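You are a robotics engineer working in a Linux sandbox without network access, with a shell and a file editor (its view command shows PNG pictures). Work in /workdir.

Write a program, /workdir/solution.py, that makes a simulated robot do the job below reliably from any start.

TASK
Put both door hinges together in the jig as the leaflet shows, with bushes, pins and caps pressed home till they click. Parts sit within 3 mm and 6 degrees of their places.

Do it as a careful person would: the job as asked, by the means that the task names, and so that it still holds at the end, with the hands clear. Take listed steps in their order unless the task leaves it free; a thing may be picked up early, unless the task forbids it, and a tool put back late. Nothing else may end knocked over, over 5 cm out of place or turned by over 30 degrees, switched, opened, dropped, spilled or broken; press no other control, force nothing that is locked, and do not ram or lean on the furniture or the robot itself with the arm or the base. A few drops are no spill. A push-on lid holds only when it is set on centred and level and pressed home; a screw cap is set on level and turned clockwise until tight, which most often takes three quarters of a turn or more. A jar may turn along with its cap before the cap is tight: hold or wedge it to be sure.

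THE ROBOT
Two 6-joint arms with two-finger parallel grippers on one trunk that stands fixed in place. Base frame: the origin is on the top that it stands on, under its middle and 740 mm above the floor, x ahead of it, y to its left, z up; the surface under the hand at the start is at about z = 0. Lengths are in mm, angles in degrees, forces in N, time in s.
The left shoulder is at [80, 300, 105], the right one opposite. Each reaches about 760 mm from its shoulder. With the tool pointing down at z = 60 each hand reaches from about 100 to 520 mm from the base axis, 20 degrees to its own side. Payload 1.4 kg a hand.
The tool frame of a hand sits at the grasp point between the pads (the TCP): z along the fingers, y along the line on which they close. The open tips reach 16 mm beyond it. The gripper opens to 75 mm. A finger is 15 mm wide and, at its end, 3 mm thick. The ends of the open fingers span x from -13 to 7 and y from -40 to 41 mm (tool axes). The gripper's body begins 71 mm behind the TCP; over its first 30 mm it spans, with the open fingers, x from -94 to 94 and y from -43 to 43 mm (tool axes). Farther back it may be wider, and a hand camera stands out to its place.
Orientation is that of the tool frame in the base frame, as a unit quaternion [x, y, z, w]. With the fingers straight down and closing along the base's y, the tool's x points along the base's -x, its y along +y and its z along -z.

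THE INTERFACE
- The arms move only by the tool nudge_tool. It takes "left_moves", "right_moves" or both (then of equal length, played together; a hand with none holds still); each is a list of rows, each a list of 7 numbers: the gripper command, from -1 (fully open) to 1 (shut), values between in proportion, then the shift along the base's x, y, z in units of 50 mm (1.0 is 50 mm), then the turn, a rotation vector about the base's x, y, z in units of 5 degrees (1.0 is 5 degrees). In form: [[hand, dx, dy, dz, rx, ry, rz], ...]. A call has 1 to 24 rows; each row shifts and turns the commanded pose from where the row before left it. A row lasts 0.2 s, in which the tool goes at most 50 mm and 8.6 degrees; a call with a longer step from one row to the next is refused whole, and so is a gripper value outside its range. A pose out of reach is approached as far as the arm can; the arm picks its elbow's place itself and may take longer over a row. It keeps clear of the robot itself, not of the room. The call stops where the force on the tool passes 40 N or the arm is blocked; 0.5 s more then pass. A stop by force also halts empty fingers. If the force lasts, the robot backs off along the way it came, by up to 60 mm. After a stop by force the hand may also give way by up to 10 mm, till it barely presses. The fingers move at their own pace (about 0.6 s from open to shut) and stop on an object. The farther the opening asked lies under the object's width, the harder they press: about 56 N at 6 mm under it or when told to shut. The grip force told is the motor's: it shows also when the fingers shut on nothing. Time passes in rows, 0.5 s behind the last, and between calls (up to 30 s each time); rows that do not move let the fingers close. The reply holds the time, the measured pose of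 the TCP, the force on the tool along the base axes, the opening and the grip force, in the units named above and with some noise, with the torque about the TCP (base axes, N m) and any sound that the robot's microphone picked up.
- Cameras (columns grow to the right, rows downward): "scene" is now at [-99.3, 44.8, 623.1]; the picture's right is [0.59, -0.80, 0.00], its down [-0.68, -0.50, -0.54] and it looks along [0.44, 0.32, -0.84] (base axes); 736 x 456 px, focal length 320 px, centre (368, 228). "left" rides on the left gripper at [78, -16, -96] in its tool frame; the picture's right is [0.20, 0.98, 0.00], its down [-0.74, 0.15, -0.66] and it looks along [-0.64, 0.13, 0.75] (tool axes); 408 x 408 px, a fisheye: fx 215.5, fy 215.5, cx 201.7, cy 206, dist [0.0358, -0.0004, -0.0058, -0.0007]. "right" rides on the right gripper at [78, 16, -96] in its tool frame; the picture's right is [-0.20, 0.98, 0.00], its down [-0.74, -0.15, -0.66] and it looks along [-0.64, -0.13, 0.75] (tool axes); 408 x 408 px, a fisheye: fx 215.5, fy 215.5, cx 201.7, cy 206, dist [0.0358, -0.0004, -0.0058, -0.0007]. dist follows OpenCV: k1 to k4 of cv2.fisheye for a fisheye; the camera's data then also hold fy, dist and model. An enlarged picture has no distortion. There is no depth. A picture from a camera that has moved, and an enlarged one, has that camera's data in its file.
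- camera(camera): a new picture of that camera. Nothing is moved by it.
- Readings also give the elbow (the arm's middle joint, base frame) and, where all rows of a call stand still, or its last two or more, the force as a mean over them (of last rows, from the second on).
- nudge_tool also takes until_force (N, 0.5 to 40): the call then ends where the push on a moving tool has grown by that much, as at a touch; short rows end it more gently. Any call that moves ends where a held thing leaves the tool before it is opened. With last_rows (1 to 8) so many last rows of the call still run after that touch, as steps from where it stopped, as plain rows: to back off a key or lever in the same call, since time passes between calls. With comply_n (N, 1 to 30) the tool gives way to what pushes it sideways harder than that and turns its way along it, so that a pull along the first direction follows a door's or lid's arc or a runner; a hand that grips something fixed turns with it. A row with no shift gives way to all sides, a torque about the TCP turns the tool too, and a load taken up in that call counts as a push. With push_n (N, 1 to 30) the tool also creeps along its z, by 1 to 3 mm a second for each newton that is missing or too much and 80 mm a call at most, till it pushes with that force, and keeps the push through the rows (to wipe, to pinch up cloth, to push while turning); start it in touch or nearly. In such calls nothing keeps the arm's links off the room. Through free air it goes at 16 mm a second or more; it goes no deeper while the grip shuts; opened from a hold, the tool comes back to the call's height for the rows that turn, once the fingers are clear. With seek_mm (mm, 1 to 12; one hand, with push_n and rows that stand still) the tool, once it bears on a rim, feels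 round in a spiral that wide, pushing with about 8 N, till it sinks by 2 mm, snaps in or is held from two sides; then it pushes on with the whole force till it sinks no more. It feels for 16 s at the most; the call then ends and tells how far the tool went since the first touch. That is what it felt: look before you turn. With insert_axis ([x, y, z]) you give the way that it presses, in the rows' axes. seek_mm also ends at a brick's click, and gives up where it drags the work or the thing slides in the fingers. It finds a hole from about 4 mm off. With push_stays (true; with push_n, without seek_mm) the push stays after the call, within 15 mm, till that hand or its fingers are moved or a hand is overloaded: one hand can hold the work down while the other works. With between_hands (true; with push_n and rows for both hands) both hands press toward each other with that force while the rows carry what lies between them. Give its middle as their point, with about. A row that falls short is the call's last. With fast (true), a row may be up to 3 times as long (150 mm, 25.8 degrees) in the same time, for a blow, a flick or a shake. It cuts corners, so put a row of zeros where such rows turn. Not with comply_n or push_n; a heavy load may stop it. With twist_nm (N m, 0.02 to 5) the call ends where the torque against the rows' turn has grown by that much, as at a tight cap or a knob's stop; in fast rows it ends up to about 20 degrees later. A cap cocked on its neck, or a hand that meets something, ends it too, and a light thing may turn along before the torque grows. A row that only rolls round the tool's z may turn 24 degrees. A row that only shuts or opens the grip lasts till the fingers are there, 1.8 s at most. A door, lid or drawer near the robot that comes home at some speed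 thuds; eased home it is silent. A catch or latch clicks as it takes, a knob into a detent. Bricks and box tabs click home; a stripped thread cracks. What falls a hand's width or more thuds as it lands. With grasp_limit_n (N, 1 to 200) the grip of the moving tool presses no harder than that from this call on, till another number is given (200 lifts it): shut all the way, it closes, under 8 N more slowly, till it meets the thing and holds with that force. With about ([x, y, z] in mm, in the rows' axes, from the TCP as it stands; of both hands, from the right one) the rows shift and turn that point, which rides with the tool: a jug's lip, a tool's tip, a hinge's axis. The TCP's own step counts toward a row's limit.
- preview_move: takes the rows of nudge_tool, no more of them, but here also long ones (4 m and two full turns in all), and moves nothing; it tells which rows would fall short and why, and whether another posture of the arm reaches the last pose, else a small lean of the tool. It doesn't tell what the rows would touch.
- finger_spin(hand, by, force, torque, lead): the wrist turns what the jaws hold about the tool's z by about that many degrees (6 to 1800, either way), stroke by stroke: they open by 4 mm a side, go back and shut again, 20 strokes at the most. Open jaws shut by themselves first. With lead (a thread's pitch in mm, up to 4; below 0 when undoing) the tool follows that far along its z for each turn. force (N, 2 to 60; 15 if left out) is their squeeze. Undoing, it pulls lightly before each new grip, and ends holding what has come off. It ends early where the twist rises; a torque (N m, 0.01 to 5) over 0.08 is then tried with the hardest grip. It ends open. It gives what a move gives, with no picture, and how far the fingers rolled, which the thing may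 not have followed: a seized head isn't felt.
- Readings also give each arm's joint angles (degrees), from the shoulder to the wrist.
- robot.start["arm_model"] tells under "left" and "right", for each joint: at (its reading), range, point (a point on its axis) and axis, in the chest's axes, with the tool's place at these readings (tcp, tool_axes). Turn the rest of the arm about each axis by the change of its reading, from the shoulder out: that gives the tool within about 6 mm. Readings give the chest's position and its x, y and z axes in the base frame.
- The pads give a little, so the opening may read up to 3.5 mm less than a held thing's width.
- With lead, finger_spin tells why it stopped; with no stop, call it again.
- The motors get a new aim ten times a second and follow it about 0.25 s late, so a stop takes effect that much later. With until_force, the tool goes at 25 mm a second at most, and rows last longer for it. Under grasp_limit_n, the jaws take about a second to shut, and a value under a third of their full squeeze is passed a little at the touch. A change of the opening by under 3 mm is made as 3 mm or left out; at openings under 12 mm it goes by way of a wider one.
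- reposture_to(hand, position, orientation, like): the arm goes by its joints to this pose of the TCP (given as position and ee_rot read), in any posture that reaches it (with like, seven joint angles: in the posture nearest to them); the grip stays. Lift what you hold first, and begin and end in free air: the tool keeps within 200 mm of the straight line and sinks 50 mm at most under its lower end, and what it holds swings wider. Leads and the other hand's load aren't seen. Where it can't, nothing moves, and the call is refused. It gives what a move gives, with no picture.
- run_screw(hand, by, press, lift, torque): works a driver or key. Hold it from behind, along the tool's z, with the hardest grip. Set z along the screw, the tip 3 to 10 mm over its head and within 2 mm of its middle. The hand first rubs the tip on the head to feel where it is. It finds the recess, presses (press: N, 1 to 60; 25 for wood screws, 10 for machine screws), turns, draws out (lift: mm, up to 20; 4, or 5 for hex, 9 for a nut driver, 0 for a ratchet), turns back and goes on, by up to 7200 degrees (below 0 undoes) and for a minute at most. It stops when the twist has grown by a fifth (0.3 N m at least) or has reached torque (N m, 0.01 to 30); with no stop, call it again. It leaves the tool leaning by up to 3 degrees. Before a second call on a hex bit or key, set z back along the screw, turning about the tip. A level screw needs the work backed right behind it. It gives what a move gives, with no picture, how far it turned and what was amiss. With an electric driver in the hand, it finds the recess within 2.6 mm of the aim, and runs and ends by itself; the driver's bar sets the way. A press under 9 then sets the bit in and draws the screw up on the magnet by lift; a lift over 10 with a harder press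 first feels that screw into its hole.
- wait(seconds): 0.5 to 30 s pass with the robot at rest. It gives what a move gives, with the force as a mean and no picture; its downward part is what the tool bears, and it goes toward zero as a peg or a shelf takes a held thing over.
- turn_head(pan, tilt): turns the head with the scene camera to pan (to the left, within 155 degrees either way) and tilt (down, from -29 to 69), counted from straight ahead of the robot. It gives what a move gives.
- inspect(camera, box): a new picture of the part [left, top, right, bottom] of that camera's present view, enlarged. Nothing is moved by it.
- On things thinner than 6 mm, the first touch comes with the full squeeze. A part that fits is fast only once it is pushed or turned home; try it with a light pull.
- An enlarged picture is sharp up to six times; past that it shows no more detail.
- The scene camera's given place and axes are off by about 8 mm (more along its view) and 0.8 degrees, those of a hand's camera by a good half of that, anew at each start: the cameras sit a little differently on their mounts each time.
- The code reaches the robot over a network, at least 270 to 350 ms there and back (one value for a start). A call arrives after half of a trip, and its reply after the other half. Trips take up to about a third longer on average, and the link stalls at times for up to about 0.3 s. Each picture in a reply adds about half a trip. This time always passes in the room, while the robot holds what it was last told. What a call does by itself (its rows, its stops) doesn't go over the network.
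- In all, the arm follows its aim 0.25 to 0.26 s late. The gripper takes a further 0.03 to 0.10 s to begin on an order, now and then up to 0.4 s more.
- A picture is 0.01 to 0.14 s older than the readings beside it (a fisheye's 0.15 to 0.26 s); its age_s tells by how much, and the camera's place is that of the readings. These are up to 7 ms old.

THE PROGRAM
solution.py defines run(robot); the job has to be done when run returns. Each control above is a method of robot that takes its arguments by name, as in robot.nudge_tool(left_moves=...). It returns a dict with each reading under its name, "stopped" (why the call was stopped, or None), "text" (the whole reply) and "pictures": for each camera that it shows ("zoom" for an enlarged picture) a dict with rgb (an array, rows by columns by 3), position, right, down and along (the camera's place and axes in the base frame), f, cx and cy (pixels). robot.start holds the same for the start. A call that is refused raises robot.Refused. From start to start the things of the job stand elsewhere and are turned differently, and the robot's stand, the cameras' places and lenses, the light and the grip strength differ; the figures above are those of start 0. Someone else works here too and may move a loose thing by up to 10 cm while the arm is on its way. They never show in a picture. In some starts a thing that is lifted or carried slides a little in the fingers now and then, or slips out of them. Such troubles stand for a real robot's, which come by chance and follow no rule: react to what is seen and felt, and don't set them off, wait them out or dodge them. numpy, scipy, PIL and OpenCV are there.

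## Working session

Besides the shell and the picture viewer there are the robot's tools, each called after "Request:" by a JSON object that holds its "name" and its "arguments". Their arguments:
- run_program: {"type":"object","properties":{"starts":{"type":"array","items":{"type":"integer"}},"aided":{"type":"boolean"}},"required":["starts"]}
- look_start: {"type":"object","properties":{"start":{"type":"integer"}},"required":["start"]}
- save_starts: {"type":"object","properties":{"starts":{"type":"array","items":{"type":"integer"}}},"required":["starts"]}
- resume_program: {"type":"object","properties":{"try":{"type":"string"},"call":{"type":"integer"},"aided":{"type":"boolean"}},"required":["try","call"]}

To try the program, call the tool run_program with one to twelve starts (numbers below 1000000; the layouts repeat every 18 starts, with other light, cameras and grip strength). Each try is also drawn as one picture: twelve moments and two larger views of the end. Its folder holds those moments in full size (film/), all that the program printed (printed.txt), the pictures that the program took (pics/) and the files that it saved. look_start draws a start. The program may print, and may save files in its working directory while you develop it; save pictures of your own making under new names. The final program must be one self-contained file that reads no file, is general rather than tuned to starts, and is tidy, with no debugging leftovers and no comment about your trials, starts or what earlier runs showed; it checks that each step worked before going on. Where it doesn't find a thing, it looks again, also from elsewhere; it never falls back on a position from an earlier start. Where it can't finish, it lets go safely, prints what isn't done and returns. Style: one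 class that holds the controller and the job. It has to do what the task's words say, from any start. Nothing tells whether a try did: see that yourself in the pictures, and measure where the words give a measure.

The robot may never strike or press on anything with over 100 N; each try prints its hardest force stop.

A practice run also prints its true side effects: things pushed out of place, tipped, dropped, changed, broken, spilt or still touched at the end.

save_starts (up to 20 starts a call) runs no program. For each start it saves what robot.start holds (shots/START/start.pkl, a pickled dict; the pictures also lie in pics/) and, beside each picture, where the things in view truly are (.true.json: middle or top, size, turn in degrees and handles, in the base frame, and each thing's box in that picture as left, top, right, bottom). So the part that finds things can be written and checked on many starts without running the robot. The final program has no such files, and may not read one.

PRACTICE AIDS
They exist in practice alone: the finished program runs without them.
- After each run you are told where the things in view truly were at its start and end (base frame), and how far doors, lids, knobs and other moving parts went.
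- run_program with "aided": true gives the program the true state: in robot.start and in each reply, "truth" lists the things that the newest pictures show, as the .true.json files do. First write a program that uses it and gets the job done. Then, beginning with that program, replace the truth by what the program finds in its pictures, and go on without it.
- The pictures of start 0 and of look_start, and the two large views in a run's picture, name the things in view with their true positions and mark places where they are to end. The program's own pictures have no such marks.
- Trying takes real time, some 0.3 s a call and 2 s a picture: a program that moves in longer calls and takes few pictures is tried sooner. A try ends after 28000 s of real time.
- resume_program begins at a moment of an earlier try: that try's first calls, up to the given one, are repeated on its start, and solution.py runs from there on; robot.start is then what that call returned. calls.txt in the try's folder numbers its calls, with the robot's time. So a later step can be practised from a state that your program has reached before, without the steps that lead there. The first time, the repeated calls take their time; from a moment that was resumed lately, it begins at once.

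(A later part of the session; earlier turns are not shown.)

```bash
cd /workdir; cat src/44_job.py
```

```text
    # --------------------------------------------------------------- the job
    def park(self, hand):
        arm = self.arms[hand]
        for _ in range(3):
            if not arm.parked:
                try:
                    self.go(hand, forward(hand, arm.rest))
                    arm.parked = True
                except RuntimeError:
                    self.choose_rest(hand)
        if not arm.parked:
            raise RuntimeError(f"the {hand} arm doesn't get out of the way")

    def take_turn(self, hand):
        """Clear the other arm away. A hand's first turn begins with looks at its fingers and at the jig, which show its errors."""
        self.park(OTHER[hand])
        arm, self.active = self.arms[hand], hand
        arm.parked = False
        if arm.known:
            return
        arm.known, arm.opening = True, 40.0
        tools = np.vstack([self.stances(apply(self.pose("jig"), (x, 20, 0)), (125,)) for x in (-60, 0, 60)])
        costs, postures = self.costs(hand, tools[:, None], 40), backward(hand, tools)
        for visit in range(3):
            if costs.min() < np.inf:
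                self.go(hand, tools[costs.argmin()])
            if visit == 0:
                self.grip(hand, 40)
                self.look(hand, [hand], 10)
            if costs.min() < np.inf:
                self.observe(self.picture(hand, apply(self.pose("jig"), corners((-100, -55, 12), (100, 80, 35)))), "jig")
                costs += 12 * np.exp(-(norm(postures - postures[costs.argmin()]) / 70) ** 2)

    def host(self, name):
        """The thing that takes the part."""
        host = STEPS[kind_of(name)].host
        return host if host == "jig" else f"{host} {name.split()[1]}"

    def seat(self, name):
        """Where the part belongs, level and facing the way the jig does."""
        jig, place = self.pose("jig"), STEPS[kind_of(name)].seat
        if kind_of(name) in ROUND:
            return frame(apply(self.pose(self.host(name)), place), jig[:3, :3])
        return jig @ frame(place + X * STATIONS[int(name.split()[1])])

    def off_seat(self, name):
        """How far the part is from its seat, along the jig's axes, and by what angle."""
        off = inv(self.seat(name)) @ self.pose(name)
        return off[:3, 3], tilt_of(off) if kind_of(name) in ROUND else norm(rotvec(off))

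    def is_placed(self, name):
        """Whether the part sits in its seat, or over it where it has yet to be pressed. A body comes down with its fork."""
        shift, angle = self.off_seat(name)
        if kind_of(name) == "body" and name.replace("body", "fork") in self.riders(name):
            return norm(shift[:2]) < 4 and shift[2] < 9 and angle < 10
        return norm(shift[:2]) < 2.2 and -2 < shift[2] < 2 + STEPS[kind_of(name)].proud and angle < 5

    def has_entered(self, name):
        """Whether the part is so far into or onto its host that lifting it might lift that too."""
        shift, angle = self.off_seat(name)
        if kind_of(name) == "fork":
            return norm(self.pose(name, self.host(name))[:3, 3]) < 26 and shift[2] < 10 and angle < 25
        return kind_of(name) == "pin" and norm(shift[:2]) < 3 and shift[2] < 32

    def foot_room(self, name, stop):
        """How far the part keeps from the arms' feet at that stop on its way in."""
        y, z, _ = STEPS[kind_of(name)].stops[stop]
        return foot_gap(apply(self.seat(name) @ frame((0, y, z)), self.model(name).dots)).min()

    def lose(self, name):
        """The thing isn't where it was expected. For a part on the board, the board is doubted first."""
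        node = self.nodes[name]
        node.misses += 1
        if node.parent == "board" and node.misses <= 2:
            self.nodes["board"].lost = True
        else:
            self.hand_over(name, None)
            node.lost, node.upset = True, node.upset or node.misses > 2
        raise RuntimeError(f"the {name} isn't where it was")

    def find_again(self, name):
        name = "board" if self.nodes[name].parent == "board" else name
        self.find([name], self.middle(name))

    def pick(self, name, aside):
        """Choose a hand and a grip that serve for the seat as well, or else for a place to regrip at, and take the part up."""
        kind, pose = kind_of(name), self.pose(name)
        for steep in (False, True):
            grips = grips_of(kind, steep)
            here = {hand: self.grip_costs(hand, name, grips, self.way_up(name, pose), 14) for hand in SIDE}
            plan = self.best_carry(grips, here, {hand: self.grip_costs(hand, name, grips, self.way_in(name), 7) for hand in SIDE})
            if plan.cost < DEAR and not aside:
                break
        else:
            plan.cost += aside * FAR
            plan = plan if self.has_entered(name) else min(plan, self.relay(name, grips, here), key=lambda option: option.cost)
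        if plan.cost >= FAR:
            raise RuntimeError(f"no way to take the {name} to its seat")
        hand, arm = plan.hand, self.arms[plan.hand]
        self.trail("pick", name, hand, plan.cost, plan.width, rotvec(plan.grip @ DOWN4))
        if not arm.known:
            return self.take_turn(hand)
        self.take_turn(hand)
        arm.opening = plan.width + 14
        self.go(hand, self.way_up(name, self.pose(name))[1] @ plan.grip)
        self.loosen(name, (1, 1, 0.2, 0.3, 0.3, 1))
        if not self.look(hand, [name], 22):
            self.lose(name)
        if self.room(hand, backward(hand, self.pose(name) @ plan.grip)[None], arm.opening, skip=name).min() < -3:
            raise RuntimeError(f"no room to take the {name} that way")
        self.line(hand, shifted(self.pose(name) @ plan.grip, 17 * Z), 15)
        if not self.look(hand, [name, hand]):
            self.lose(name)
        self.settle(hand, self.pose(name) @ plan.grip, 1.2)
        self.grip(hand, 0)
        arm.width = self.state[hand + "_gripper_width"]
        self.trail("gripped", arm.width, twist(plan.grip @ self.pose(name, hand)))
        if not -4 < arm.width - plan.width < 2:
            self.grip(hand, max(arm.width, plan.width) + 12)
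            self.loosen(name, (5, 5, 1, 2, 2, 8))
            raise RuntimeError(f"the grip on the {name} failed")
        self.take_hold(hand, name, plan.grip)
        arm.aside = plan.place is not None
        if kind == "fork" and self.has_entered(name):
            return self.slide_home(hand, name)
        self.line(hand, shifted(self.pose(hand), 22 * Z), 6)
        self.lift(hand, max(20, FLOOR - self.bounds(name)[:, 2].min()))

    def take_hold(self, hand, name, grip):
        """Note that the part is in the hand: the pads have centred it between them and squared it up."""
        self.arms[hand].load = name
        self.hand_over(name, hand)
        square = FAR if kind_of(name) in ROUND else 0.3
        self.loosen(name, (0.5, 5, 0.4, 5, 1, 5 * (square < 1)), frame(PAD))
        self.assume(name, hand, inv(grip), (FAR, 0.25, FAR, 0.6, FAR, square), apply(grip, PAD))

    def watch_load(self, view, hand, name):
        """Observe the part in the hand, allowing for its having slid between the pads."""
        for doubt in (0.15, 3, 7):
            self.loosen(name, doubt * np.array([1, 0.03, 1, 0.1, 3, 0.1]), frame(PAD))
            if self.observe(view, name, gate=25):
                return True
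        return False

    def watch_seat(self, hand, name):
        """Look at the held part and at what is to take it."""
        around = apply(self.seat(name), corners((-25, -25, 0), (25, 25, STEPS[kind_of(name)].entry)))
        view = self.picture(hand, np.vstack([self.bounds(name, 4), around]))
        host = self.host(name)
        seen = [self.observe(view, thing) for thing in dict.fromkeys(("jig", host))]
        if not self.watch_load(view, hand, name) or not seen[-1]:
            self.trail("!! unseen", name, seen)
        self.trail("off seat", *self.off_seat(name), "in hand", twist(self.pose(name, hand) @ DOWN4))

    def deliver(self, hand, name):
        """Take the held part to its seat or, where this grip doesn't allow that, to a place where it can be taken anew."""
        self.watch_load(self.picture(hand, self.bounds(name, 10)), hand, name)
        turns = np.array([flat(0, 0, 0, yaw) for yaw in range(0, 360 if kind_of(name) in ROUND else 1, 10)])
        count = np.ones(len(turns))
        grips = SimpleNamespace(pose=turns @ self.pose(hand, name), width=self.arms[hand].width * count, dislike=0, family=0 * count.astype(int))
        costs = self.grip_costs(hand, name, grips, self.way_in(name), 7)
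        if costs.min() < np.inf and not self.arms[hand].aside:
            return self.install(hand, name, turns[costs.argmin()])
        place = self.relay(name, grips, {hand: 0 * count}).place
        if place is None:
            self.arms[hand].aside = False
            raise RuntimeError(f"no place to put the {name} down")
        way = self.way_up(name, place)
        goal = place @ grips.pose[self.grip_costs(hand, name, grips, way, 10).argmin()]
        self.go(hand, shifted(goal, way[1][:3, 3] - place[:3, 3]))
        self.line(hand, shifted(goal, 8 * Z))
        self.line(hand, shifted(goal, -2.5 * Z), 3, push=0)
        self.release(hand, None)
        self.loosen(name, (2, 2, 2, 3, 3, 3))
        self.assume(name, None, place, (FAR, FAR, 0.3, 0.3, 0.3, FAR))

    def feed(self, hand, goal, way, give, short):
        """Push the held part along the way to the tool's goal, and work it in with small circles where it catches.

        Tells whether it got there, or no more than so much short of it."""
        beyond = shifted(goal, give * way)
        self.line(hand, beyond, 2.5, push=0)
        u = unit(np.cross(way, (1, 1, 1) - way * sum(way)))
        for radius in (1.2, 2.4, 3.6, 0):
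            lag = (goal[:3, 3] - self.pose(hand)[:3, 3]) @ way
            self.trail("feed", radius, "lag %.1f" % lag, self.pose(hand)[:3, 3] - goal[:3, 3], self.state[hand + "_ft_force"])
            if lag < short or not radius:
                return lag < short
            circle = [radius * rot(way * angle) @ u for angle in range(0, 450, 45)] + [np.zeros(3)]
            self.follow(hand, backward(hand, np.array([shifted(beyond, step) for step in circle])), push=0)

    def install(self, hand, name, turn):
        """Line the held part up over its seat, feed it in and let go. Each time it catches, the aim is spread a little wider."""
        step, node = STEPS[kind_of(name)], self.nodes[name]

        def tool_for(y, z):
            spread = rot(Z * 137 * node.tries) @ X * min(0.7 * np.sqrt(node.tries), 2) * (node.tries % 3 > 1) * (z >= step.stops[0][1])
            return self.seat(name) @ frame(spread * (1, kind_of(name) != "fork", 0) + (0, y, z)) @ turn @ self.pose(hand, name)

        start = step.stops[0][0]
        self.go(hand, tool_for(start, step.hover))
        self.watch_seat(hand, name)
        for _ in range(4):
            for _ in range(3):
                self.settle(hand, tool_for(start, step.entry + 3), 0.7)
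                self.watch_seat(hand, name)
                if norm((tool_for(start, step.entry + 3) - self.pose(hand))[:2, 3]) < 0.8:
                    break
            node.clicks = self.clicks
            last = (start, step.entry + 3)
            for y, z, short in step.stops:
                way = self.seat(name)[:3, :3] @ unit(np.r_[0, y - last[0], z - last[1]])
                if not self.feed(hand, tool_for(y, z), way, step.give, short + 0.1 * min(node.tries, 8)):
                    break
                last = (y, z)
            else:
                self.release(hand, self.host(name))
                return self.settle_in(hand, name)
            node.tries += 1
            if self.has_entered(name) and (kind_of(name) == "pin" or last != step.stops[0][:2] and self.off_seat(name)[0][1] > -4):
                break
            self.line(hand, shifted(self.pose(hand), self.seat(name)[:3, 1] * min(start - self.off_seat(name)[0][1], 0) * (start < 0)), 5)
            self.line(hand, tool_for(start, step.entry + 4), 5)
        raise RuntimeError(f"the {name} doesn't go in")

    def slide_home(self, hand, name):
        """Bring a held fork that is on its knuckle already down between the rails and up to its stop."""
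        self.watch_seat(hand, name)
        shift, seat = self.off_seat(name)[0], self.seat(name)
        self.line(hand, seat @ frame(shift.clip((0, -FAR, 0), (0, -2, FAR))) @ self.pose(hand, name), 2.5, push=0)
        for place, way in (((0, min(shift[1], -2), 0), -Z), ((0, 0, 0), seat[:3, 1])):
            self.feed(hand, seat @ frame(place) @ self.pose(hand, name), way, 2.5, 1.2)
        self.release(hand, self.host(name))
        for part in (self.host(name), name):
            self.settle_in(hand, part)

    def release(self, hand, parent):
        """Ease off, open the fingers and draw them up."""
        self.follow(hand, [self.true_joints(hand)], push=0)
        self.let_go(hand, parent)
        self.grip(hand, self.arms[hand].width + 8)
        self.lift(hand, 24)

    def settle_in(self, hand, name):
        """See where the part that was let go has come to rest."""
        step, host = STEPS[kind_of(name)], self.host(name)
        snaps = step.proud > 0
        rest = inv(self.pose(host)) @ shifted(self.seat(name), Z * step.rest)
        self.declare(name, host, rest, (0.8, 0.8, 0.2 + 3 * snaps, 0.2 + 1.5 * snaps, 0.2 + 1.5 * snaps, 1.5 * (kind_of(name) not in ROUND)))
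        if not self.inspect(hand, name):
            self.nodes[name].upset = True
            self.lose(name)

    def inspect(self, hand, name):
        """Look at a part in the jig, at first close to its seat and then more widely. Tells whether it was found."""
        view = self.picture(hand, self.bounds(name, 14))
        for thing in dict.fromkeys(("jig", self.host(name))):
            self.observe(view, thing)
        found = self.observe(view, name)
        if not found:
            self.loosen(name, (4, 4, 6, 6, 6, 5 * (kind_of(name) not in ROUND)))
            found = self.observe(view, name)
        self.trail("rests", name, found, *self.off_seat(name))
        return found

    def press(self, name):
        """Press the part with the fingertips, harder and harder, till it clicks."""
        step, model = STEPS[kind_of(name)], self.model(name)
        axes = np.array([pointing(yaw, pitch) for yaw in range(0, 360, 10) for pitch in range(-35, 46, 5)])
        tips = np.c_[-0.6 - 6.9 * np.clip(axes[:, 2, 0] / 0.15, -1, 1), np.zeros(len(axes)), np.full(len(axes), 16)]
        tools = np.array([frame(model.high[2] * Z - R @ tip, R) for R, tip in zip(axes, tips)])
        way = np.array([shifted(self.seat(name), Z * z) for z in (0, step.proud + 10)])
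        costs = {hand: self.costs(hand, way @ tools[:, None], step.tips, name) + 25 * axes[:, 2, 0] ** 2
                 + norm((backward(hand, way[1] @ tools) - self.true_joints(hand)) * JOINT_WEIGHT) / 10 for hand in SIDE}
        hand = min(SIDE, key=lambda hand: costs[hand].min())
        if costs[hand].min() == np.inf:
            raise RuntimeError(f"no way to press the {name}")
        tool = tools[costs[hand].argmin()]
        self.take_turn(hand)
        moved = norm((backward(hand, way[1] @ tool) - self.true_joints(hand)) * JOINT_WEIGHT)
        self.arms[hand].opening = step.tips
        self.go(hand, way[1] @ tool)
        if moved > 15:
            self.inspect(hand, name)
        shift = self.off_seat(name)[0] * (0.5, 0.5, 1)
        touch = self.seat(name) @ frame(shift) @ tool
        self.settle(hand, shifted(touch, 3.5 * Z), 1.0)
        self.line(hand, touch, 2.5, push=-3 * Z)
        force = 10.0
        for _ in range(16):
            if self.clicks > self.nodes[name].clicks or self.state[hand + "_ft_force"][2] > 32:
                break
            touch[2, 3] = min(touch[2, 3], self.pose(hand)[2, 3])
            self.follow(hand, [backward(hand, touch)] * 3, push=-force * Z)
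            self.trail("press", int(force), self.pose(hand)[:3, 3] - (self.seat(name) @ tool)[:3, 3], self.state[hand + "_ft_force"], self.state.get("heard"))
            force += 7 if force < 24 else 4 * (force < 28 or touch[2, 3] - self.pose(hand)[2, 3] < 2)
        touch[2, 3] = self.pose(hand)[2, 3]
        self.follow(hand, [backward(hand, touch)] * 2, push=0)
        self.lift(hand, 22)
        self.loosen(name, (0.3, 0.3, step.proud / 2, 1, 1, 0))
        if self.clicks > self.nodes[name].clicks:
            self.assume(name, None, self.seat(name), (FAR, FAR, 0.5, 0.5, 0.5, FAR))
        self.inspect(hand, name)

    def recover(self):
        """After trouble, get the working hand clear of what is under it. A part that has entered its host stays there."""
        hand = self.active
        if hand:
            name = self.arms[hand].load
            if name and self.has_entered(name):
                self.release(hand, self.host(name))
                self.loosen(name, (1, 1, 2, 1, 1, 1))
                self.inspect(hand, name)
            self.lift(hand, float(np.clip(FLOOR + 20 - self.pose(hand)[2, 3], 0, 60)))

    def fit(self, name, aside=False):
        """Do whatever the part needs next until it is in its place or, with aside, out of the jig."""
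        trouble = None
        for _ in range(24):
            try:
                if trouble:
                    trouble = None
                    self.recover()
                holder = next((hand for hand, arm in self.arms.items() if arm.load == name), None)
                if holder:
                    self.deliver(holder, name)
                elif self.is_lost(name):
                    self.find_again(name)
                elif aside and not self.top_at(self.middle(name)):
                    return
                elif aside or not self.is_placed(name):
                    self.pick(name, aside)
                elif STEPS[kind_of(name)].proud and self.clicks == self.nodes[name].clicks:
                    self.press(name)
                else:
                    return
            except (RuntimeError, self.robot.Refused) as error:
                trouble = error
                self.trail("!!", name, error)
        raise RuntimeError(f"the {name} isn't in its place ({trouble})")

    def swap_stations(self):
        """From now on the leaves and bushes meant for one station are meant for the other."""
        swap = {f"{kind} {i}": f"{kind} {1 - i}" for kind in ("body", "bush", "fork") for i in (0, 1)}
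        self.nodes = {swap.get(name, name): node for name, node in self.nodes.items()}
        for node in self.nodes.values():
            node.parent = swap.get(node.parent, node.parent)

    def lift_across(self, station):
        """Where an arm's foot bars the fork's slide, put the fork on at the other station and let the two bodies change places."""
        other = 1 - station
        self.fit(f"fork {other}")
        self.fit(f"body {station}", aside=True)
        self.swap_stations()
        self.fit(f"body {station}")
        self.loosen(f"fork {station}", (1, 3, 1, 2, 1, 2))
        self.inspect(self.active, f"fork {station}")
        self.fit(f"fork {station}")
        self.fit(f"body {other}")

    def work(self):
        self.find(["jig", "leaflet", "board", "fork 0", "fork 1", "body 0", "body 1"])
        for hand in SIDE:
            self.choose_rest(hand)
        for name in PARTS:
            for station in (0, 1):
                if name == "fork 0" and self.foot_room(f"fork {station}", 0) < 3:
                    self.lift_across(station)
            self.fit(name)
            self.done.append(name)
            self.trail("DONE", name, self.state["clock"])
        self.recover()
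        for hand in SIDE:
            self.park(hand)
```

```bash
cd /workdir; cat src/00_head.py src/25_models.py src/40_core.py; cat dev/xcore.py dev/x5.py
```

```text
"""Assemble two door hinges in their jig."""
import re
from contextlib import suppress
from functools import lru_cache
from types import SimpleNamespace

import cv2
import numpy as np
from scipy.sparse.csgraph import dijkstra
from scipy.spatial import ConvexHull
from scipy.spatial.distance import cdist
from scipy.spatial.transform import Rotation
# ------------------------------------------------------- the parts' own shapes
STATIONS = (-60.0, 60.0)
PLATE_TOP, PAD_TOP, BOARD_TOP = 12.0, 18.0, 22.0


def jig_shape():
    pieces = [block((-124.1, 124.1), (-88.8, 89.7), (0, PLATE_TOP), "steel", 1.0, 8)]
    for x in STATIONS:
        pieces += [block((x - 37.8, x + 37.8), (30, 76.9), (PLATE_TOP + 1.2, PAD_TOP), "yellow"),
                   block((x - 37.1, x + 37.1), (68.0, 76.5), (PAD_TOP, 35.5), "yellow", 0.3)]
        for s in (-1, 1):
            pieces += [block((x + s * 9.1, x + s * 37.1), (52.0, 60.3), (PAD_TOP, 35.5), "yellow", 0.3),
                       block((x + s * 15.8, x + s * 22.7), (-54.3, 30), (PLATE_TOP + 1.2, PAD_TOP), "yellow", 0.3)]
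    return shape(pieces)


def body_shape():
    return shape([turned([(12.9, 0), (12.9, 30)], "steel", 0.3), block((-8, 8), (9, 45.9), (0, 29.7), "steel", 0.8),
                  block((-29.1, 29.1), (45.9, 52), (0, 44.1), "steel"), rim((0, 0, 30), 8.2, Z, "steel")]
                 + [rim((x, y, 31.3), 4.45, n, "steel") for x in (-19.4, 19.4) for y, n in ((45.9, -Y), (52, Y))])


def fork_shape():
    lug = [(s * (7.2 + 7.8 * np.cos(a)), 6.2 + 7.8 * np.sin(a)) for s in (-1, 1) for a in np.linspace(0, np.pi / 2, 5)]
    lug += [(-15, -45.3), (15, -45.3)]
    return shape([slab(lug, 0, 4.9, "dark", 0.5), slab(lug, 39.1, 44, "dark", 0.5),
                  block((-15, 15), (-50, -45.3), (0, 44), "dark", 0.5),
                  turned([(4, 44), (4, 64.4), (3.4, 65)], "steel", at=(0, -28.1), spacing=2.0)]
                 + [block((s * 15, s * 29), (-50, -45.3), (8.3, 44), "dark", 0.5) for s in (-1, 1)]
                 + [rim((0, 0, z), 6.1, Z, "dark") for z in (4.9, 44)]
                 + [rim((x, y, 26.4), 4.4, n, "dark") for x in (-21, 21) for y, n in ((-50, -Y), (-45.3, Y))])


def leaflet_shape():
    """The sheet alone gives the outline; the prop behind it only takes up room."""
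    sheet, prop = ([(x, y, z) for x in (-210, 210) for y, z in side] for side in (((-96, 0), (-95, 0), (38, 265)), ((-90, 0), (96, 0), (38, 255))))
    model = shape([solid(sheet, "paper", 0, 8)])
    model.solids.append(solid(prop, "steel"))
    model.high[1] = 96
    return model


HOUSING = [block((-94, 22), (-60, 60), (-100, -70), "dark")]


@lru_cache(maxsize=None)
def finger_shape(opening):
    sections = [(15.0, (-7.8, 6.2), (-0.3, 2.1)), (-12.9, (-31.7, 7.2), (0.8, 6.75)), (-51.0, (-64.3, 8.5), (2.25, 21.85))]
    pieces = []
    for s in (-1, 1):
        tip, knee, root = ([(x, s * (opening / 2 + y), z) for x in xs for y in ys] for z, xs, ys in sections)
        pieces += [solid(tip + knee, "dark", 0.6, 1.0), solid(knee + root, "dark", 0.6, 6.0)]
    model = shape(pieces)
    model.sharp[:] = False
    model.solids += HOUSING
    return model


SHAPES = {
    "jig": jig_shape(),
    "board": shape([block((-105, 105), (-75, 75), (0, BOARD_TOP), "steel", 1.0, 6)]),
    "leaflet": leaflet_shape(),
    "body": body_shape(),
    "fork": fork_shape(),
    "bush": shape([turned([(6.65, 0), (6.95, 0.3), (6.95, 26.2)], "brass"), turned([(10.92, 26.2), (10.92, 28.4)], "brass", 0.3),
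                   rim((0, 0, 28.4), 6.0, Z, "brass")]),
    "pin": shape([turned([(4.0, 0), (5.0, 1.5), (5.0, 43.5)], "steel"),
                  turned([(8.85, 43.5), (8.85, 52.5), (7.4, 54)], "steel")]),
    "roller": shape([turned([(11.9, 0), (11.9, 12.1)], "blue", 0.4), rim((0, 0, 12.1), 5.05, Z, "blue")]),
    "cap": shape([turned([(7.9, 0), (8.0, 11.8)], "red", 0.3)]),
}


FEET = shape([turned([(58, 0), (58, 14)], "steel", spacing=20)]
             + [block((22, 98), (y - 102, y + 102), (0, 3), "steel", 0, 50) for y in (-300, 300)]
             + [turned([(44, 0), (44, 70)], "dark", at=(60, y), spacing=20) for y in (-300, 300)])


def kind_of(name):
    return name.split()[0]


def corners(low, high):
    return np.array([(x, y, z) for x in (low[0], high[0]) for y in (low[1], high[1]) for z in (low[2], high[2])], float)


def gap_to(model, P, within):
    """How far points in the model's frame lie outside its box or, within that distance of the box, outside its pieces."""
    gap = norm(np.maximum(np.maximum(model.low - P, P - model.high), 0))
    near = gap < within
    if near.any():
        gaps = [(P[near] @ piece.planes[:, :3].T + piece.planes[:, 3]).max(1) for piece in model.solids]
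        gap[near] = np.maximum(np.min(gaps, axis=0), np.where(gap[near] > 0, gap[near], -np.inf))
    return gap


def finger_gap(P, opening, spare=0.0):
    """How far points in the tool frame lie outside the fingers, whose outsides are grown by spare."""
    x, y, back = P[..., 0], np.abs(P[..., 1]) - opening / 2, 16 - P[..., 2]
    outside = np.maximum(np.maximum(0.96 * (y - 2.6 - 0.3 * back), x - 6.3 - 0.035 * back), -0.7 * (x + 7.5 + 1.03 * back))
    return np.maximum(np.maximum(outside - spare, -y), np.maximum(-back, back - 75))


def finger_tips(opening):
    return np.array([(6, x, s * (opening / 2 + y), 16, 0) for x in (-7.5, 6.3) for y in (0, 2.6) for s in (-1, 1)])


@lru_cache(maxsize=None)
def rests(kind):
    """The poses in which the part can lie on a level top with its middle over the origin, the upright one first."""
    points = np.vstack([piece.points for piece in SHAPES[kind].solids])
    middle = SHAPES[kind].dots.mean(0) * (0, kind not in ROUND, 1)
    planes = np.unique(ConvexHull(points).equations.round(4), axis=0)
    heights = -planes[:, :3] @ middle - planes[:, 3]
    stable = ((middle + heights[:, None] * planes[:, :3]) @ planes[:, :3].T + planes[:, 3]).max(1) < 0.05
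    poses = {}
    for normal, height in sorted(zip(planes[stable, :3], heights[stable]), key=lambda face: face[0][2]):
        if kind in ROUND:
            normal = np.array([norm(normal[:2]), 0, normal[2]])
        R = rot(unit(np.cross(normal, -Z) + 1e-6 * Y) * np.degrees(np.arccos(np.clip(-normal[2], -1, 1))))
        poses.setdefault(tuple(np.round(normal * 4)), frame(height * Z - R @ middle, R))
    return list(poses.values())


# Where a part is pinched: the point between the pads, the line they close on (None: any line across a round part),
# the part's width there, and how much less such a grip is liked.
PINCHES = {
    "body": [((0, 29, 23), 0, 16, 0), ((0, 22, 24), 0, 16, 1), ((0, 35, 26.5), 0, 16, 2), ((0, 49, 38.5), 90, 6.1, 4),
             ((0, 0, 20), None, 25.8, 15)],
    "fork": [((0, -24, 39), 0, 30, 0), ((0, -17, 39), 0, 30, 1), ((0, -28.1, 55), None, 8, 25)],
    "bush": [((0, 0, 27.3), None, 22, 0)],
    "pin": [((0, 0, 51), None, 18, 0)],
    "roller": [((0, 0, 9), None, 24, 0)],
    "cap": [((0, 0, 8.5), None, 16, 0)],
}
PAD = np.array([-1.5, 0, 9.0])  # that point in the tool frame
ROUND = ("bush", "pin", "roller", "cap")
LOOKS = {"jig": "yellow", "bush": "brass", "roller": "blue", "cap": "red"}
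BOARD = {"cap": (-75, BOARD_TOP), "roller": (-25, BOARD_TOP), "bush": (25, BOARD_TOP), "pin": (75, 5)}  # x and z of its places
WEIGHTS = {"body": 2.8, "fork": 1.8, "pin": 0.45, "bush": 0.15}  # N
DEAR = 26.0  # a carry that costs more than this is weighed against one with a regrip on the way
FLOOR = 72.0  # what the arms carry about stays above this height


@lru_cache(maxsize=None)
def grips_of(kind, steep):
    """All the ways to hold a part: tool poses in its frame, with the width, a dislike and the family of each.

    Grips of one family differ only by a turn about a round part's axis."""
    rows, model = [], SHAPES[kind]
    for point, line, width, dislike in PINCHES[kind]:
        for pitch in range(-180, 180, 10) if steep else range(-35, 41, 5):
            family = len(rows)
            for yaw in range(0, 360, 15) if line is None else (line + 90, line - 90):
                R = pointing(yaw, pitch)
                grip = frame(point - R @ PAD, R)
                if finger_gap(apply(inv(grip), model.dots), width + 5, 1.5).min() > 1.5:
                    rows.append((grip, width, dislike + min((pitch / 10) ** 2, 20), family if kind in ROUND else len(rows)))
    pose, width, dislike, family = map(np.array, zip(*rows))
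    return SimpleNamespace(pose=pose, width=width, dislike=dislike, family=family)


def step_of(host, seat, hover, entry, stops, give, proud=0.0, rest=0.0, tips=0.0):
    return SimpleNamespace(host=host, seat=np.array(seat), hover=hover, entry=entry, stops=stops, give=give, proud=proud, rest=rest, tips=tips)


# The leaflet's steps, in their order. A leaf's seat is given from its station, any other in the frame of the part's host.
# From the hover height over the seat the part comes down to where it enters and is fed in by way of the stops (y, z, how
# far short it may stay), aiming past each by give. One that snaps in may stand proud by so much, and likely rests at that
# height, before it is pressed with the fingertips that far apart.
STEPS = {
    "body": step_of("jig", (0, 15.2, PAD_TOP), 42, 17.5, [(0, 13.5, 1.6), (0, 0, 7.5)], 2.5),
    "bush": step_of("body", (0, 0, 3.8), 46, 26.2, [(0, 22.5, 1.4), (0, 10, 5)], 2.0, 14, 1.2, 14),
    "fork": step_of("body", (0, 15.2, PLATE_TOP), 50, 6, [(-32, 0, 2.2), (-16, 0, 3), (0, 0, 1.2)], 2.5),
    "pin": step_of("fork", (0, 0, 0.5), 64, 43.5, [(0, 40, 1.4), (0, 33.5, 1.6), (0, 27, 3)], 3.0, 34, 25),
    "roller": step_of("fork", (0, -28.1, 44), 34, 21, [(0, 17, 1.5), (0, 4, 5)], 2.0),
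    "cap": step_of("fork", (0, -28.1, 56), 24, 9, [(0, 5, 1.8)], 2.5, 9, 3),
}
PARTS = [f"{kind} {station}" for kind in STEPS for station in (0, 1)]
class HingeAssembly:
    """Keeps a running estimate of the robot and the parts, moves the arms, and works through the leaflet."""

    def __init__(self, robot):
        self.robot = robot
        self.state = robot.start
        self.nodes = {}
        self.cov = np.zeros((0, 0))
        self.head = self.read_pose(robot.start["pictures"]["scene"])
        self.declare("scene camera", "head", np.eye(4), (5, 5, 8, 0.6, 0.6, 0.6))
        self.gains = {camera: white_balance(picture["rgb"]) for camera, picture in robot.start["pictures"].items()}
        self.arms = {}
        for hand in SIDE:
            tool = self.reading(hand)
            joints = backward(hand, tool)
            self.arms[hand] = SimpleNamespace(aim=tool, joints=joints, lag=np.zeros(6), bias=np.zeros(6), opening=75.0, load=None,
                                              width=0.0, aside=False, rest=joints, parked=True, known=False, barred=[], steady=FAR)
            self.declare(hand + " offsets", None, np.zeros(6), (1.2, 0.8, 1.2, 2.5, 2.5, 3.0))
            self.declare(hand + " slack", None, np.zeros(6), SLACK)
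            self.declare(hand + " camera", hand, MOUNT[hand], (4, 4, 4, 0.35, 0.35, 0.35))
        self.wall = self.active = None
        self.bench = np.zeros(GRID.shape[:2], np.float32)
        self.clicks = 0
        self.done = []

    # ---------------------------------------------------------- the estimate
    def declare(self, name, parent, value, sigma):
        """Start the estimate of a pose in its parent's frame (or of six joint errors) afresh."""
        if name not in self.nodes:
            self.nodes[name] = SimpleNamespace(slot=slice(len(self.cov), len(self.cov) + 6), misses=0, tries=0, upset=False, clicks=0)
            self.cov = np.pad(self.cov, (0, 6))
        node = self.nodes[name]
        node.parent, node.value, node.lost = parent, value, False
        self.cov[node.slot] = self.cov[:, node.slot] = 0
        self.loosen(name, sigma)

    def loosen(self, name, sigma, about=None):
        """Add doubt along a pose's own axes, or along those of a frame given in its parent's."""
        node = self.nodes[name]
        A = np.eye(6) if about is None else carry(inv(node.value) @ about)
        self.cov[node.slot, node.slot] += A @ (np.diag(np.square(sigma)) if np.ndim(sigma) == 1 else sigma) @ A.T

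    def joint_errors(self, hand, joints):
        return self.nodes[hand + " offsets"].value + self.nodes[hand + " slack"].value + wrist_sag(hand, joints)

    def true_joints(self, hand):
        arm = self.arms[hand]
        return arm.joints + self.joint_errors(hand, arm.joints) - arm.lag

    def trace(self, name):
        """The pose in the base frame, and how it depends on everything that is estimated."""
        J = np.zeros((6, len(self.cov)))
        if name in (None, "head"):
            return (self.head if name else np.eye(4)), J
        if name in SIDE:
            frames = chain(name, self.true_joints(name))
            J[:, self.nodes[name + " offsets"].slot] = J[:, self.nodes[name + " slack"].slot] = joint_axes(frames)
            return frames[-1], J
        node = self.nodes[name]
        T, J = self.trace(node.parent)
        T = T @ node.value
        J[:, node.slot] += carry(T)
        return T, J

    def pose(self, name, within=None):
        return inv(self.trace(within)[0]) @ self.trace(name)[0]

    def relation(self, name, within):
        (T, J), (W, K) = self.trace(name), self.trace(within)
        return inv(W) @ T, carry(inv(T)) @ (J - K)

    def learn(self, J, spread, step, information):
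        """Pass a correction of one relative pose on to everything that it depends on."""
        gain = self.cov @ J.T @ np.linalg.inv(spread)
        self.cov -= gain @ (spread - np.linalg.inv(np.linalg.inv(spread) + information)) @ gain.T
        self.cov = (self.cov + self.cov.T) / 2
        change = gain @ step
        for node in self.nodes.values():
            node.value = node.value + change[node.slot] if node.value.ndim == 1 else node.value @ screw(change[node.slot])

    def assume(self, name, within, pose, sigma, point=(0, 0, 0)):
        """Learn that the thing has this pose within another, to sigma along the other's axes at a point of the thing."""
        now, J = self.relation(name, within)
        spread = J @ self.cov @ J.T + 1e-4 * np.eye(6)
        A = carry(inv(frame(apply(now, point))) @ now)
        information = A.T @ np.diag(1 / np.square(sigma, dtype=float)) @ A
        self.learn(J, spread, np.linalg.solve(np.linalg.inv(spread) + information, information @ twist(inv(now) @ pose)), information)

    def hand_over(self, name, parent):
        """From now on the thing moves with another parent."""
        node = self.nodes[name]
        node.value, J = self.relation(name, parent)
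        node.parent = parent
        A = np.eye(len(self.cov))
        A[node.slot] = J
        self.cov = A @ self.cov @ A.T

    def is_lost(self, name):
        return name in self.nodes and (self.nodes[name].lost or self.is_lost(self.nodes[name].parent))

    def riders(self, carrier):
        """All that moves with the carrier."""
        return [rider for name in self.things() if self.nodes[name].parent == carrier for rider in [name] + self.riders(name)]

    def things(self):
        return [name for name in self.nodes if kind_of(name) in SHAPES and not self.is_lost(name)]

    def model(self, name):
        if name in SIDE:
            return finger_shape(round(self.state[name + "_gripper_width"], 1))
        return SHAPES[kind_of(name)]

    def middle(self, name):
        return apply(self.pose(name), self.model(name).middle)

    def bounds(self, name, margin=0.0):
        model = self.model(name)
        low, high = ((-25, model.low[1] + 12, -20), (10, model.high[1] - 12, 16)) if name in SIDE else (model.low, model.high)
        return apply(self.pose(name), corners(np.subtract(low, margin), np.add(high, margin)))

    def trail(self, *what):
        pass

class Abort(BaseException): pass
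class Dev(HingeAssembly):
    errors=0
    def trail(s,what,*a):
        if what=='observe':
            view,name,prior,fit,surprise=a
            print('   #%d see %-9s found %.2f n %3d surprise %4.1f'%(len(s.robot.log)-1,name,fit.found,fit.count,surprise),twist(inv(prior)@fit.pose) if surprise>=0 else (s.pose(view.camera)@fit.pose)[:3,3])
            s.robot.note('observe',name,prior,fit.pose,fit.found,{n:s.pose(n,view.camera) for n in s.things()+list(SIDE)},s.state[view.source+'_gripper_width'] if view.source in SIDE else 0,view.camera)
        else: print('#%d'%(len(s.robot.log)-1),what,*a)
        if what=='DONE': s.errors=0
        if what.startswith('!!'):
            s.errors+=1
            if s.errors>=globals().get('PATIENCE',5): raise Abort('%s %s'%(what,a))

WATCHDOG=1100
def main(robot):
    d=Dev(robot)
    try: d.work()
    except (RuntimeError,Abort) as e: print('!! GAVE UP',e)
    print('!! done',len(d.done))
```

Request:
{"name": "run_program", "arguments": {"starts": [21,27,29,31]}}

```text
start 21: the program ran to its end; ended at 929 s after 658 calls; force stops 0; side effects: dh body1 is still touched; picture: runs/027_start21/film.png
truly, at the start (base frame, mm): body leaf middle [130.0, 27.0, 22.0], turned -47.0 degrees; forked door leaf middle [-114.0, -151.0, 33.0], turned -73.0 degrees; stop roller middle [289.0, -498.0, 28.0], turned 145.0 degrees; body leaf middle [44.0, 134.0, 22.0], turned -87.0 degrees; forked door leaf middle [-181.0, -50.0, 33.0], turned -23.0 degrees; stop roller middle [335.0, -432.0, 28.0], turned 145.0 degrees; hinge bush middle [330.0, -527.0, 36.0], turned 145.0 degrees; hinge pin middle [372.0, -555.0, 32.0], turned 145.0 degrees; roller cap middle [248.0, -470.0, 29.0], turned 145.0 degrees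; hinge bush middle [376.0, -461.0, 36.0], turned 145.0 degrees; hinge pin middle [417.0, -489.0, 32.0], turned 145.0 degrees; roller cap middle [294.0, -404.0, 29.0], turned 145.0 degrees; hinge parts board middle [333.0, -479.0, 15.0], turned -35.0 degrees; leaflet middle [341.0, 90.0, 133.0], turned -37.0 degrees
truly, at the end (base frame, mm): body leaf middle [296.0, -86.0, 22.0], turned -88.0 degrees; forked door leaf middle [116.0, -152.0, 61.0], turned -45.0 degrees; body leaf middle [145.0, -124.0, 59.0], turned -45.0 degrees; forked door leaf middle [-181.0, -50.0, 33.0], turned -23.0 degrees; hinge bush middle [131.0, -138.0, 55.0], turned 173.0 degrees; roller cap middle [248.0, -470.0, 29.0], turned 145.0 degrees; hinge bush middle [276.0, -87.0, 18.0], turned 175.0 degrees; leaflet middle [341.0, 90.0, 133.0], turned -37.0 degrees; hinge parts board middle [333.0, -479.0, 15.0], turned -35.0 degrees
!! GAVE UP !! ('body 0', RuntimeError("the body 0 doesn't go in"))
!! done 4
real 485 s, cpu 47 s, 659 calls

start 27: the program ran to its end; ended at 567 s after 418 calls; force stops 0; side effects: none; picture: runs/027_start27/film.png
truly, at the start (base frame, mm): body leaf middle [81.0, 80.0, 22.0], turned 92.0 degrees; forked door leaf middle [366.0, 108.0, 33.0], turned 95.0 degrees; stop roller middle [301.0, 545.0, 28.0], turned -105.0 degrees; body leaf middle [199.0, 45.0, 22.0], turned 60.0 degrees; forked door leaf middle [344.0, 17.0, 33.0], turned 100.0 degrees; stop roller middle [224.0, 566.0, 28.0], turned -105.0 degrees; hinge bush middle [314.0, 594.0, 36.0], turned -105.0 degrees; hinge pin middle [327.0, 642.0, 32.0], turned -105.0 degrees; roller cap middle [289.0, 497.0, 29.0], turned -105.0 degrees; hinge bush middle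 [237.0, 614.0, 36.0], turned -105.0 degrees; hinge pin middle [250.0, 662.0, 32.0], turned -105.0 degrees; roller cap middle [211.0, 517.0, 29.0], turned -105.0 degrees; hinge parts board middle [269.0, 580.0, 15.0], turned 75.0 degrees
truly, at the end (base frame, mm): body leaf middle [190.0, 360.0, 40.0], turned 90.0 degrees; forked door leaf middle [228.0, 240.0, 45.0], turned 90.0 degrees; stop roller middle [238.0, 360.0, 62.0], turned -113.0 degrees; body leaf middle [190.0, 240.0, 40.0], turned 90.0 degrees; forked door leaf middle [228.0, 360.0, 45.0], turned 90.0 degrees; stop roller middle [238.0, 240.0, 62.0], turned -161.0 degrees; hinge bush middle [210.0, 240.0, 36.0], turned -151.0 degrees; hinge pin middle [210.0, 360.0, 40.0], turned -174.0 degrees; roller cap middle [238.0, 360.0, 75.0], turned -112.0 degrees; hinge pin middle [210.0, 240.0, 40.0], turned -161.0 degrees; roller cap middle [238.0, 240.0, 75.0], turned -152.0 degrees; hinge parts board middle [269.0, 579.0, 15.0], turned 75.0 degrees; leaflet middle [-137.0, 275.0, 133.0], turned 93.0 degrees
!! done 12
real 291 s, cpu 46 s, 419 calls

start 29: the program ran to its end; ended at 556 s after 394 calls; force stops 0; side effects: none; picture: runs/027_start29/film.png
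truly, at the start (base frame, mm): body leaf middle [174.0, 105.0, 22.0], turned 66.0 degrees; forked door leaf middle [332.0, 110.0, 33.0], turned 92.0 degrees; stop roller middle [399.0, 577.0, 28.0], turned -84.0 degrees; body leaf middle [104.0, -35.0, 22.0], turned 56.0 degrees; forked door leaf middle [336.0, -27.0, 33.0], turned 109.0 degrees; stop roller middle [320.0, 569.0, 28.0], turned -84.0 degrees; hinge bush middle [394.0, 627.0, 36.0], turned -84.0 degrees; hinge pin middle [389.0, 677.0, 32.0], turned -84.0 degrees; roller cap middle [405.0, 527.0, 29.0], turned -84.0 degrees; hinge bush middle [315.0, 619.0, 36.0], turned -84.0 degrees; hinge pin middle [310.0, 668.0, 32.0], turned -84.0 degrees; roller cap middle [325.0, 519.0, 29.0], turned -84.0 degrees; hinge parts board middle [357.0, 598.0, 15.0], turned 96.0 degrees; work gloves middle [-149.0, 762.0, 13.0], turned 82.0 degrees; leaflet middle [-155.0, 385.0, 133.0], turned 91.0 degrees
truly, at the end (base frame, mm): body leaf middle [190.0, 360.0, 40.0], turned 90.0 degrees; forked door leaf middle [228.0, 360.0, 45.0], turned 90.0 degrees; stop roller middle [238.0, 240.0, 62.0], turned -10.0 degrees; body leaf middle [190.0, 240.0, 40.0], turned 90.0 degrees; forked door leaf middle [228.0, 240.0, 45.0], turned 90.0 degrees; stop roller middle [238.0, 359.0, 62.0], turned -1.0 degrees; hinge bush middle [210.0, 240.0, 36.0], turned -98.0 degrees; hinge pin middle [210.0, 240.0, 40.0], turned -121.0 degrees; roller cap middle [405.0, 527.0, 29.0], turned -84.0 degrees; hinge bush middle [210.0, 360.0, 36.0], turned -84.0 degrees; hinge pin middle [210.0, 360.0, 40.0], turned -92.0 degrees; roller cap middle [368.0, 534.0, 29.0], turned -90.0 degrees; hinge parts board middle [357.0, 598.0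, 15.0], turned 96.0 degrees; scrap tray middle [180.0, -730.0, 15.0], turned 87.0 degrees
!! GAVE UP !! ('cap 0', RuntimeError('no way to take the cap 0 to its seat'))
!! done 10
real 304 s, cpu 78 s, 395 calls

start 31: the program ran to its end; ended at 135 s after 82 calls; force stops 0; side effects: none; picture: runs/027_start31/film.png
truly, at the start (base frame, mm): body leaf middle [85.0, -476.0, 22.0], turned 111.0 degrees; forked door leaf middle [374.0, -377.0, 33.0], turned 61.0 degrees; stop roller middle [282.0, 28.0, 28.0], turned -88.0 degrees; body leaf middle [215.0, -462.0, 22.0], turned 94.0 degrees; forked door leaf middle [224.0, -563.0, 33.0], turned 76.0 degrees; stop roller middle [203.0, 25.0, 28.0], turned -88.0 degrees; hinge bush middle [281.0, 78.0, 36.0], turned -88.0 degrees; hinge pin middle [279.0, 128.0, 32.0], turned -88.0 degrees; roller cap middle [284.0, -22.0, 29.0], turned -88.0 degrees; hinge bush middle [201.0, 75.0, 36.0], turned -88.0 degrees; hinge pin middle [199.0, 125.0, 32.0], turned -88.0 degrees; roller cap middle [204.0, -25.0, 29.0], turned -88.0 degrees; hinge parts board middle [242.0, 52.0, 15.0], turned 92.0 degrees
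truly, at the end (base frame, mm): body leaf middle [194.0, -310.0, 44.0], turned 90.0 degrees; forked door leaf middle [374.0, -377.0, 33.0], turned 61.0 degrees; stop roller middle [282.0, 28.0, 28.0], turned -88.0 degrees; body leaf middle [215.0, -462.0, 22.0], turned 94.0 degrees; forked door leaf middle [224.0, -563.0, 33.0], turned 76.0 degrees; stop roller middle [203.0, 25.0, 28.0], turned -88.0 degrees; hinge bush middle [281.0, 78.0, 36.0], turned -88.0 degrees; hinge pin middle [279.0, 128.0, 32.0], turned -88.0 degrees; roller cap middle [284.0, -22.0, 29.0], turned -88.0 degrees; roller cap middle [204.0, -25.0, 29.0], turned -88.0 degrees; leaflet middle [-154.0, -294.0, 133.0], turned 89.0 degrees; hinge parts board middle [242.0, 52.0, 15.0], turned 92.0 degrees
!! GAVE UP !! ('body 0', RuntimeError('no way to take the body 0 to its seat'))
!! done 0
real 98 s, cpu 42 s, 83 calls
```

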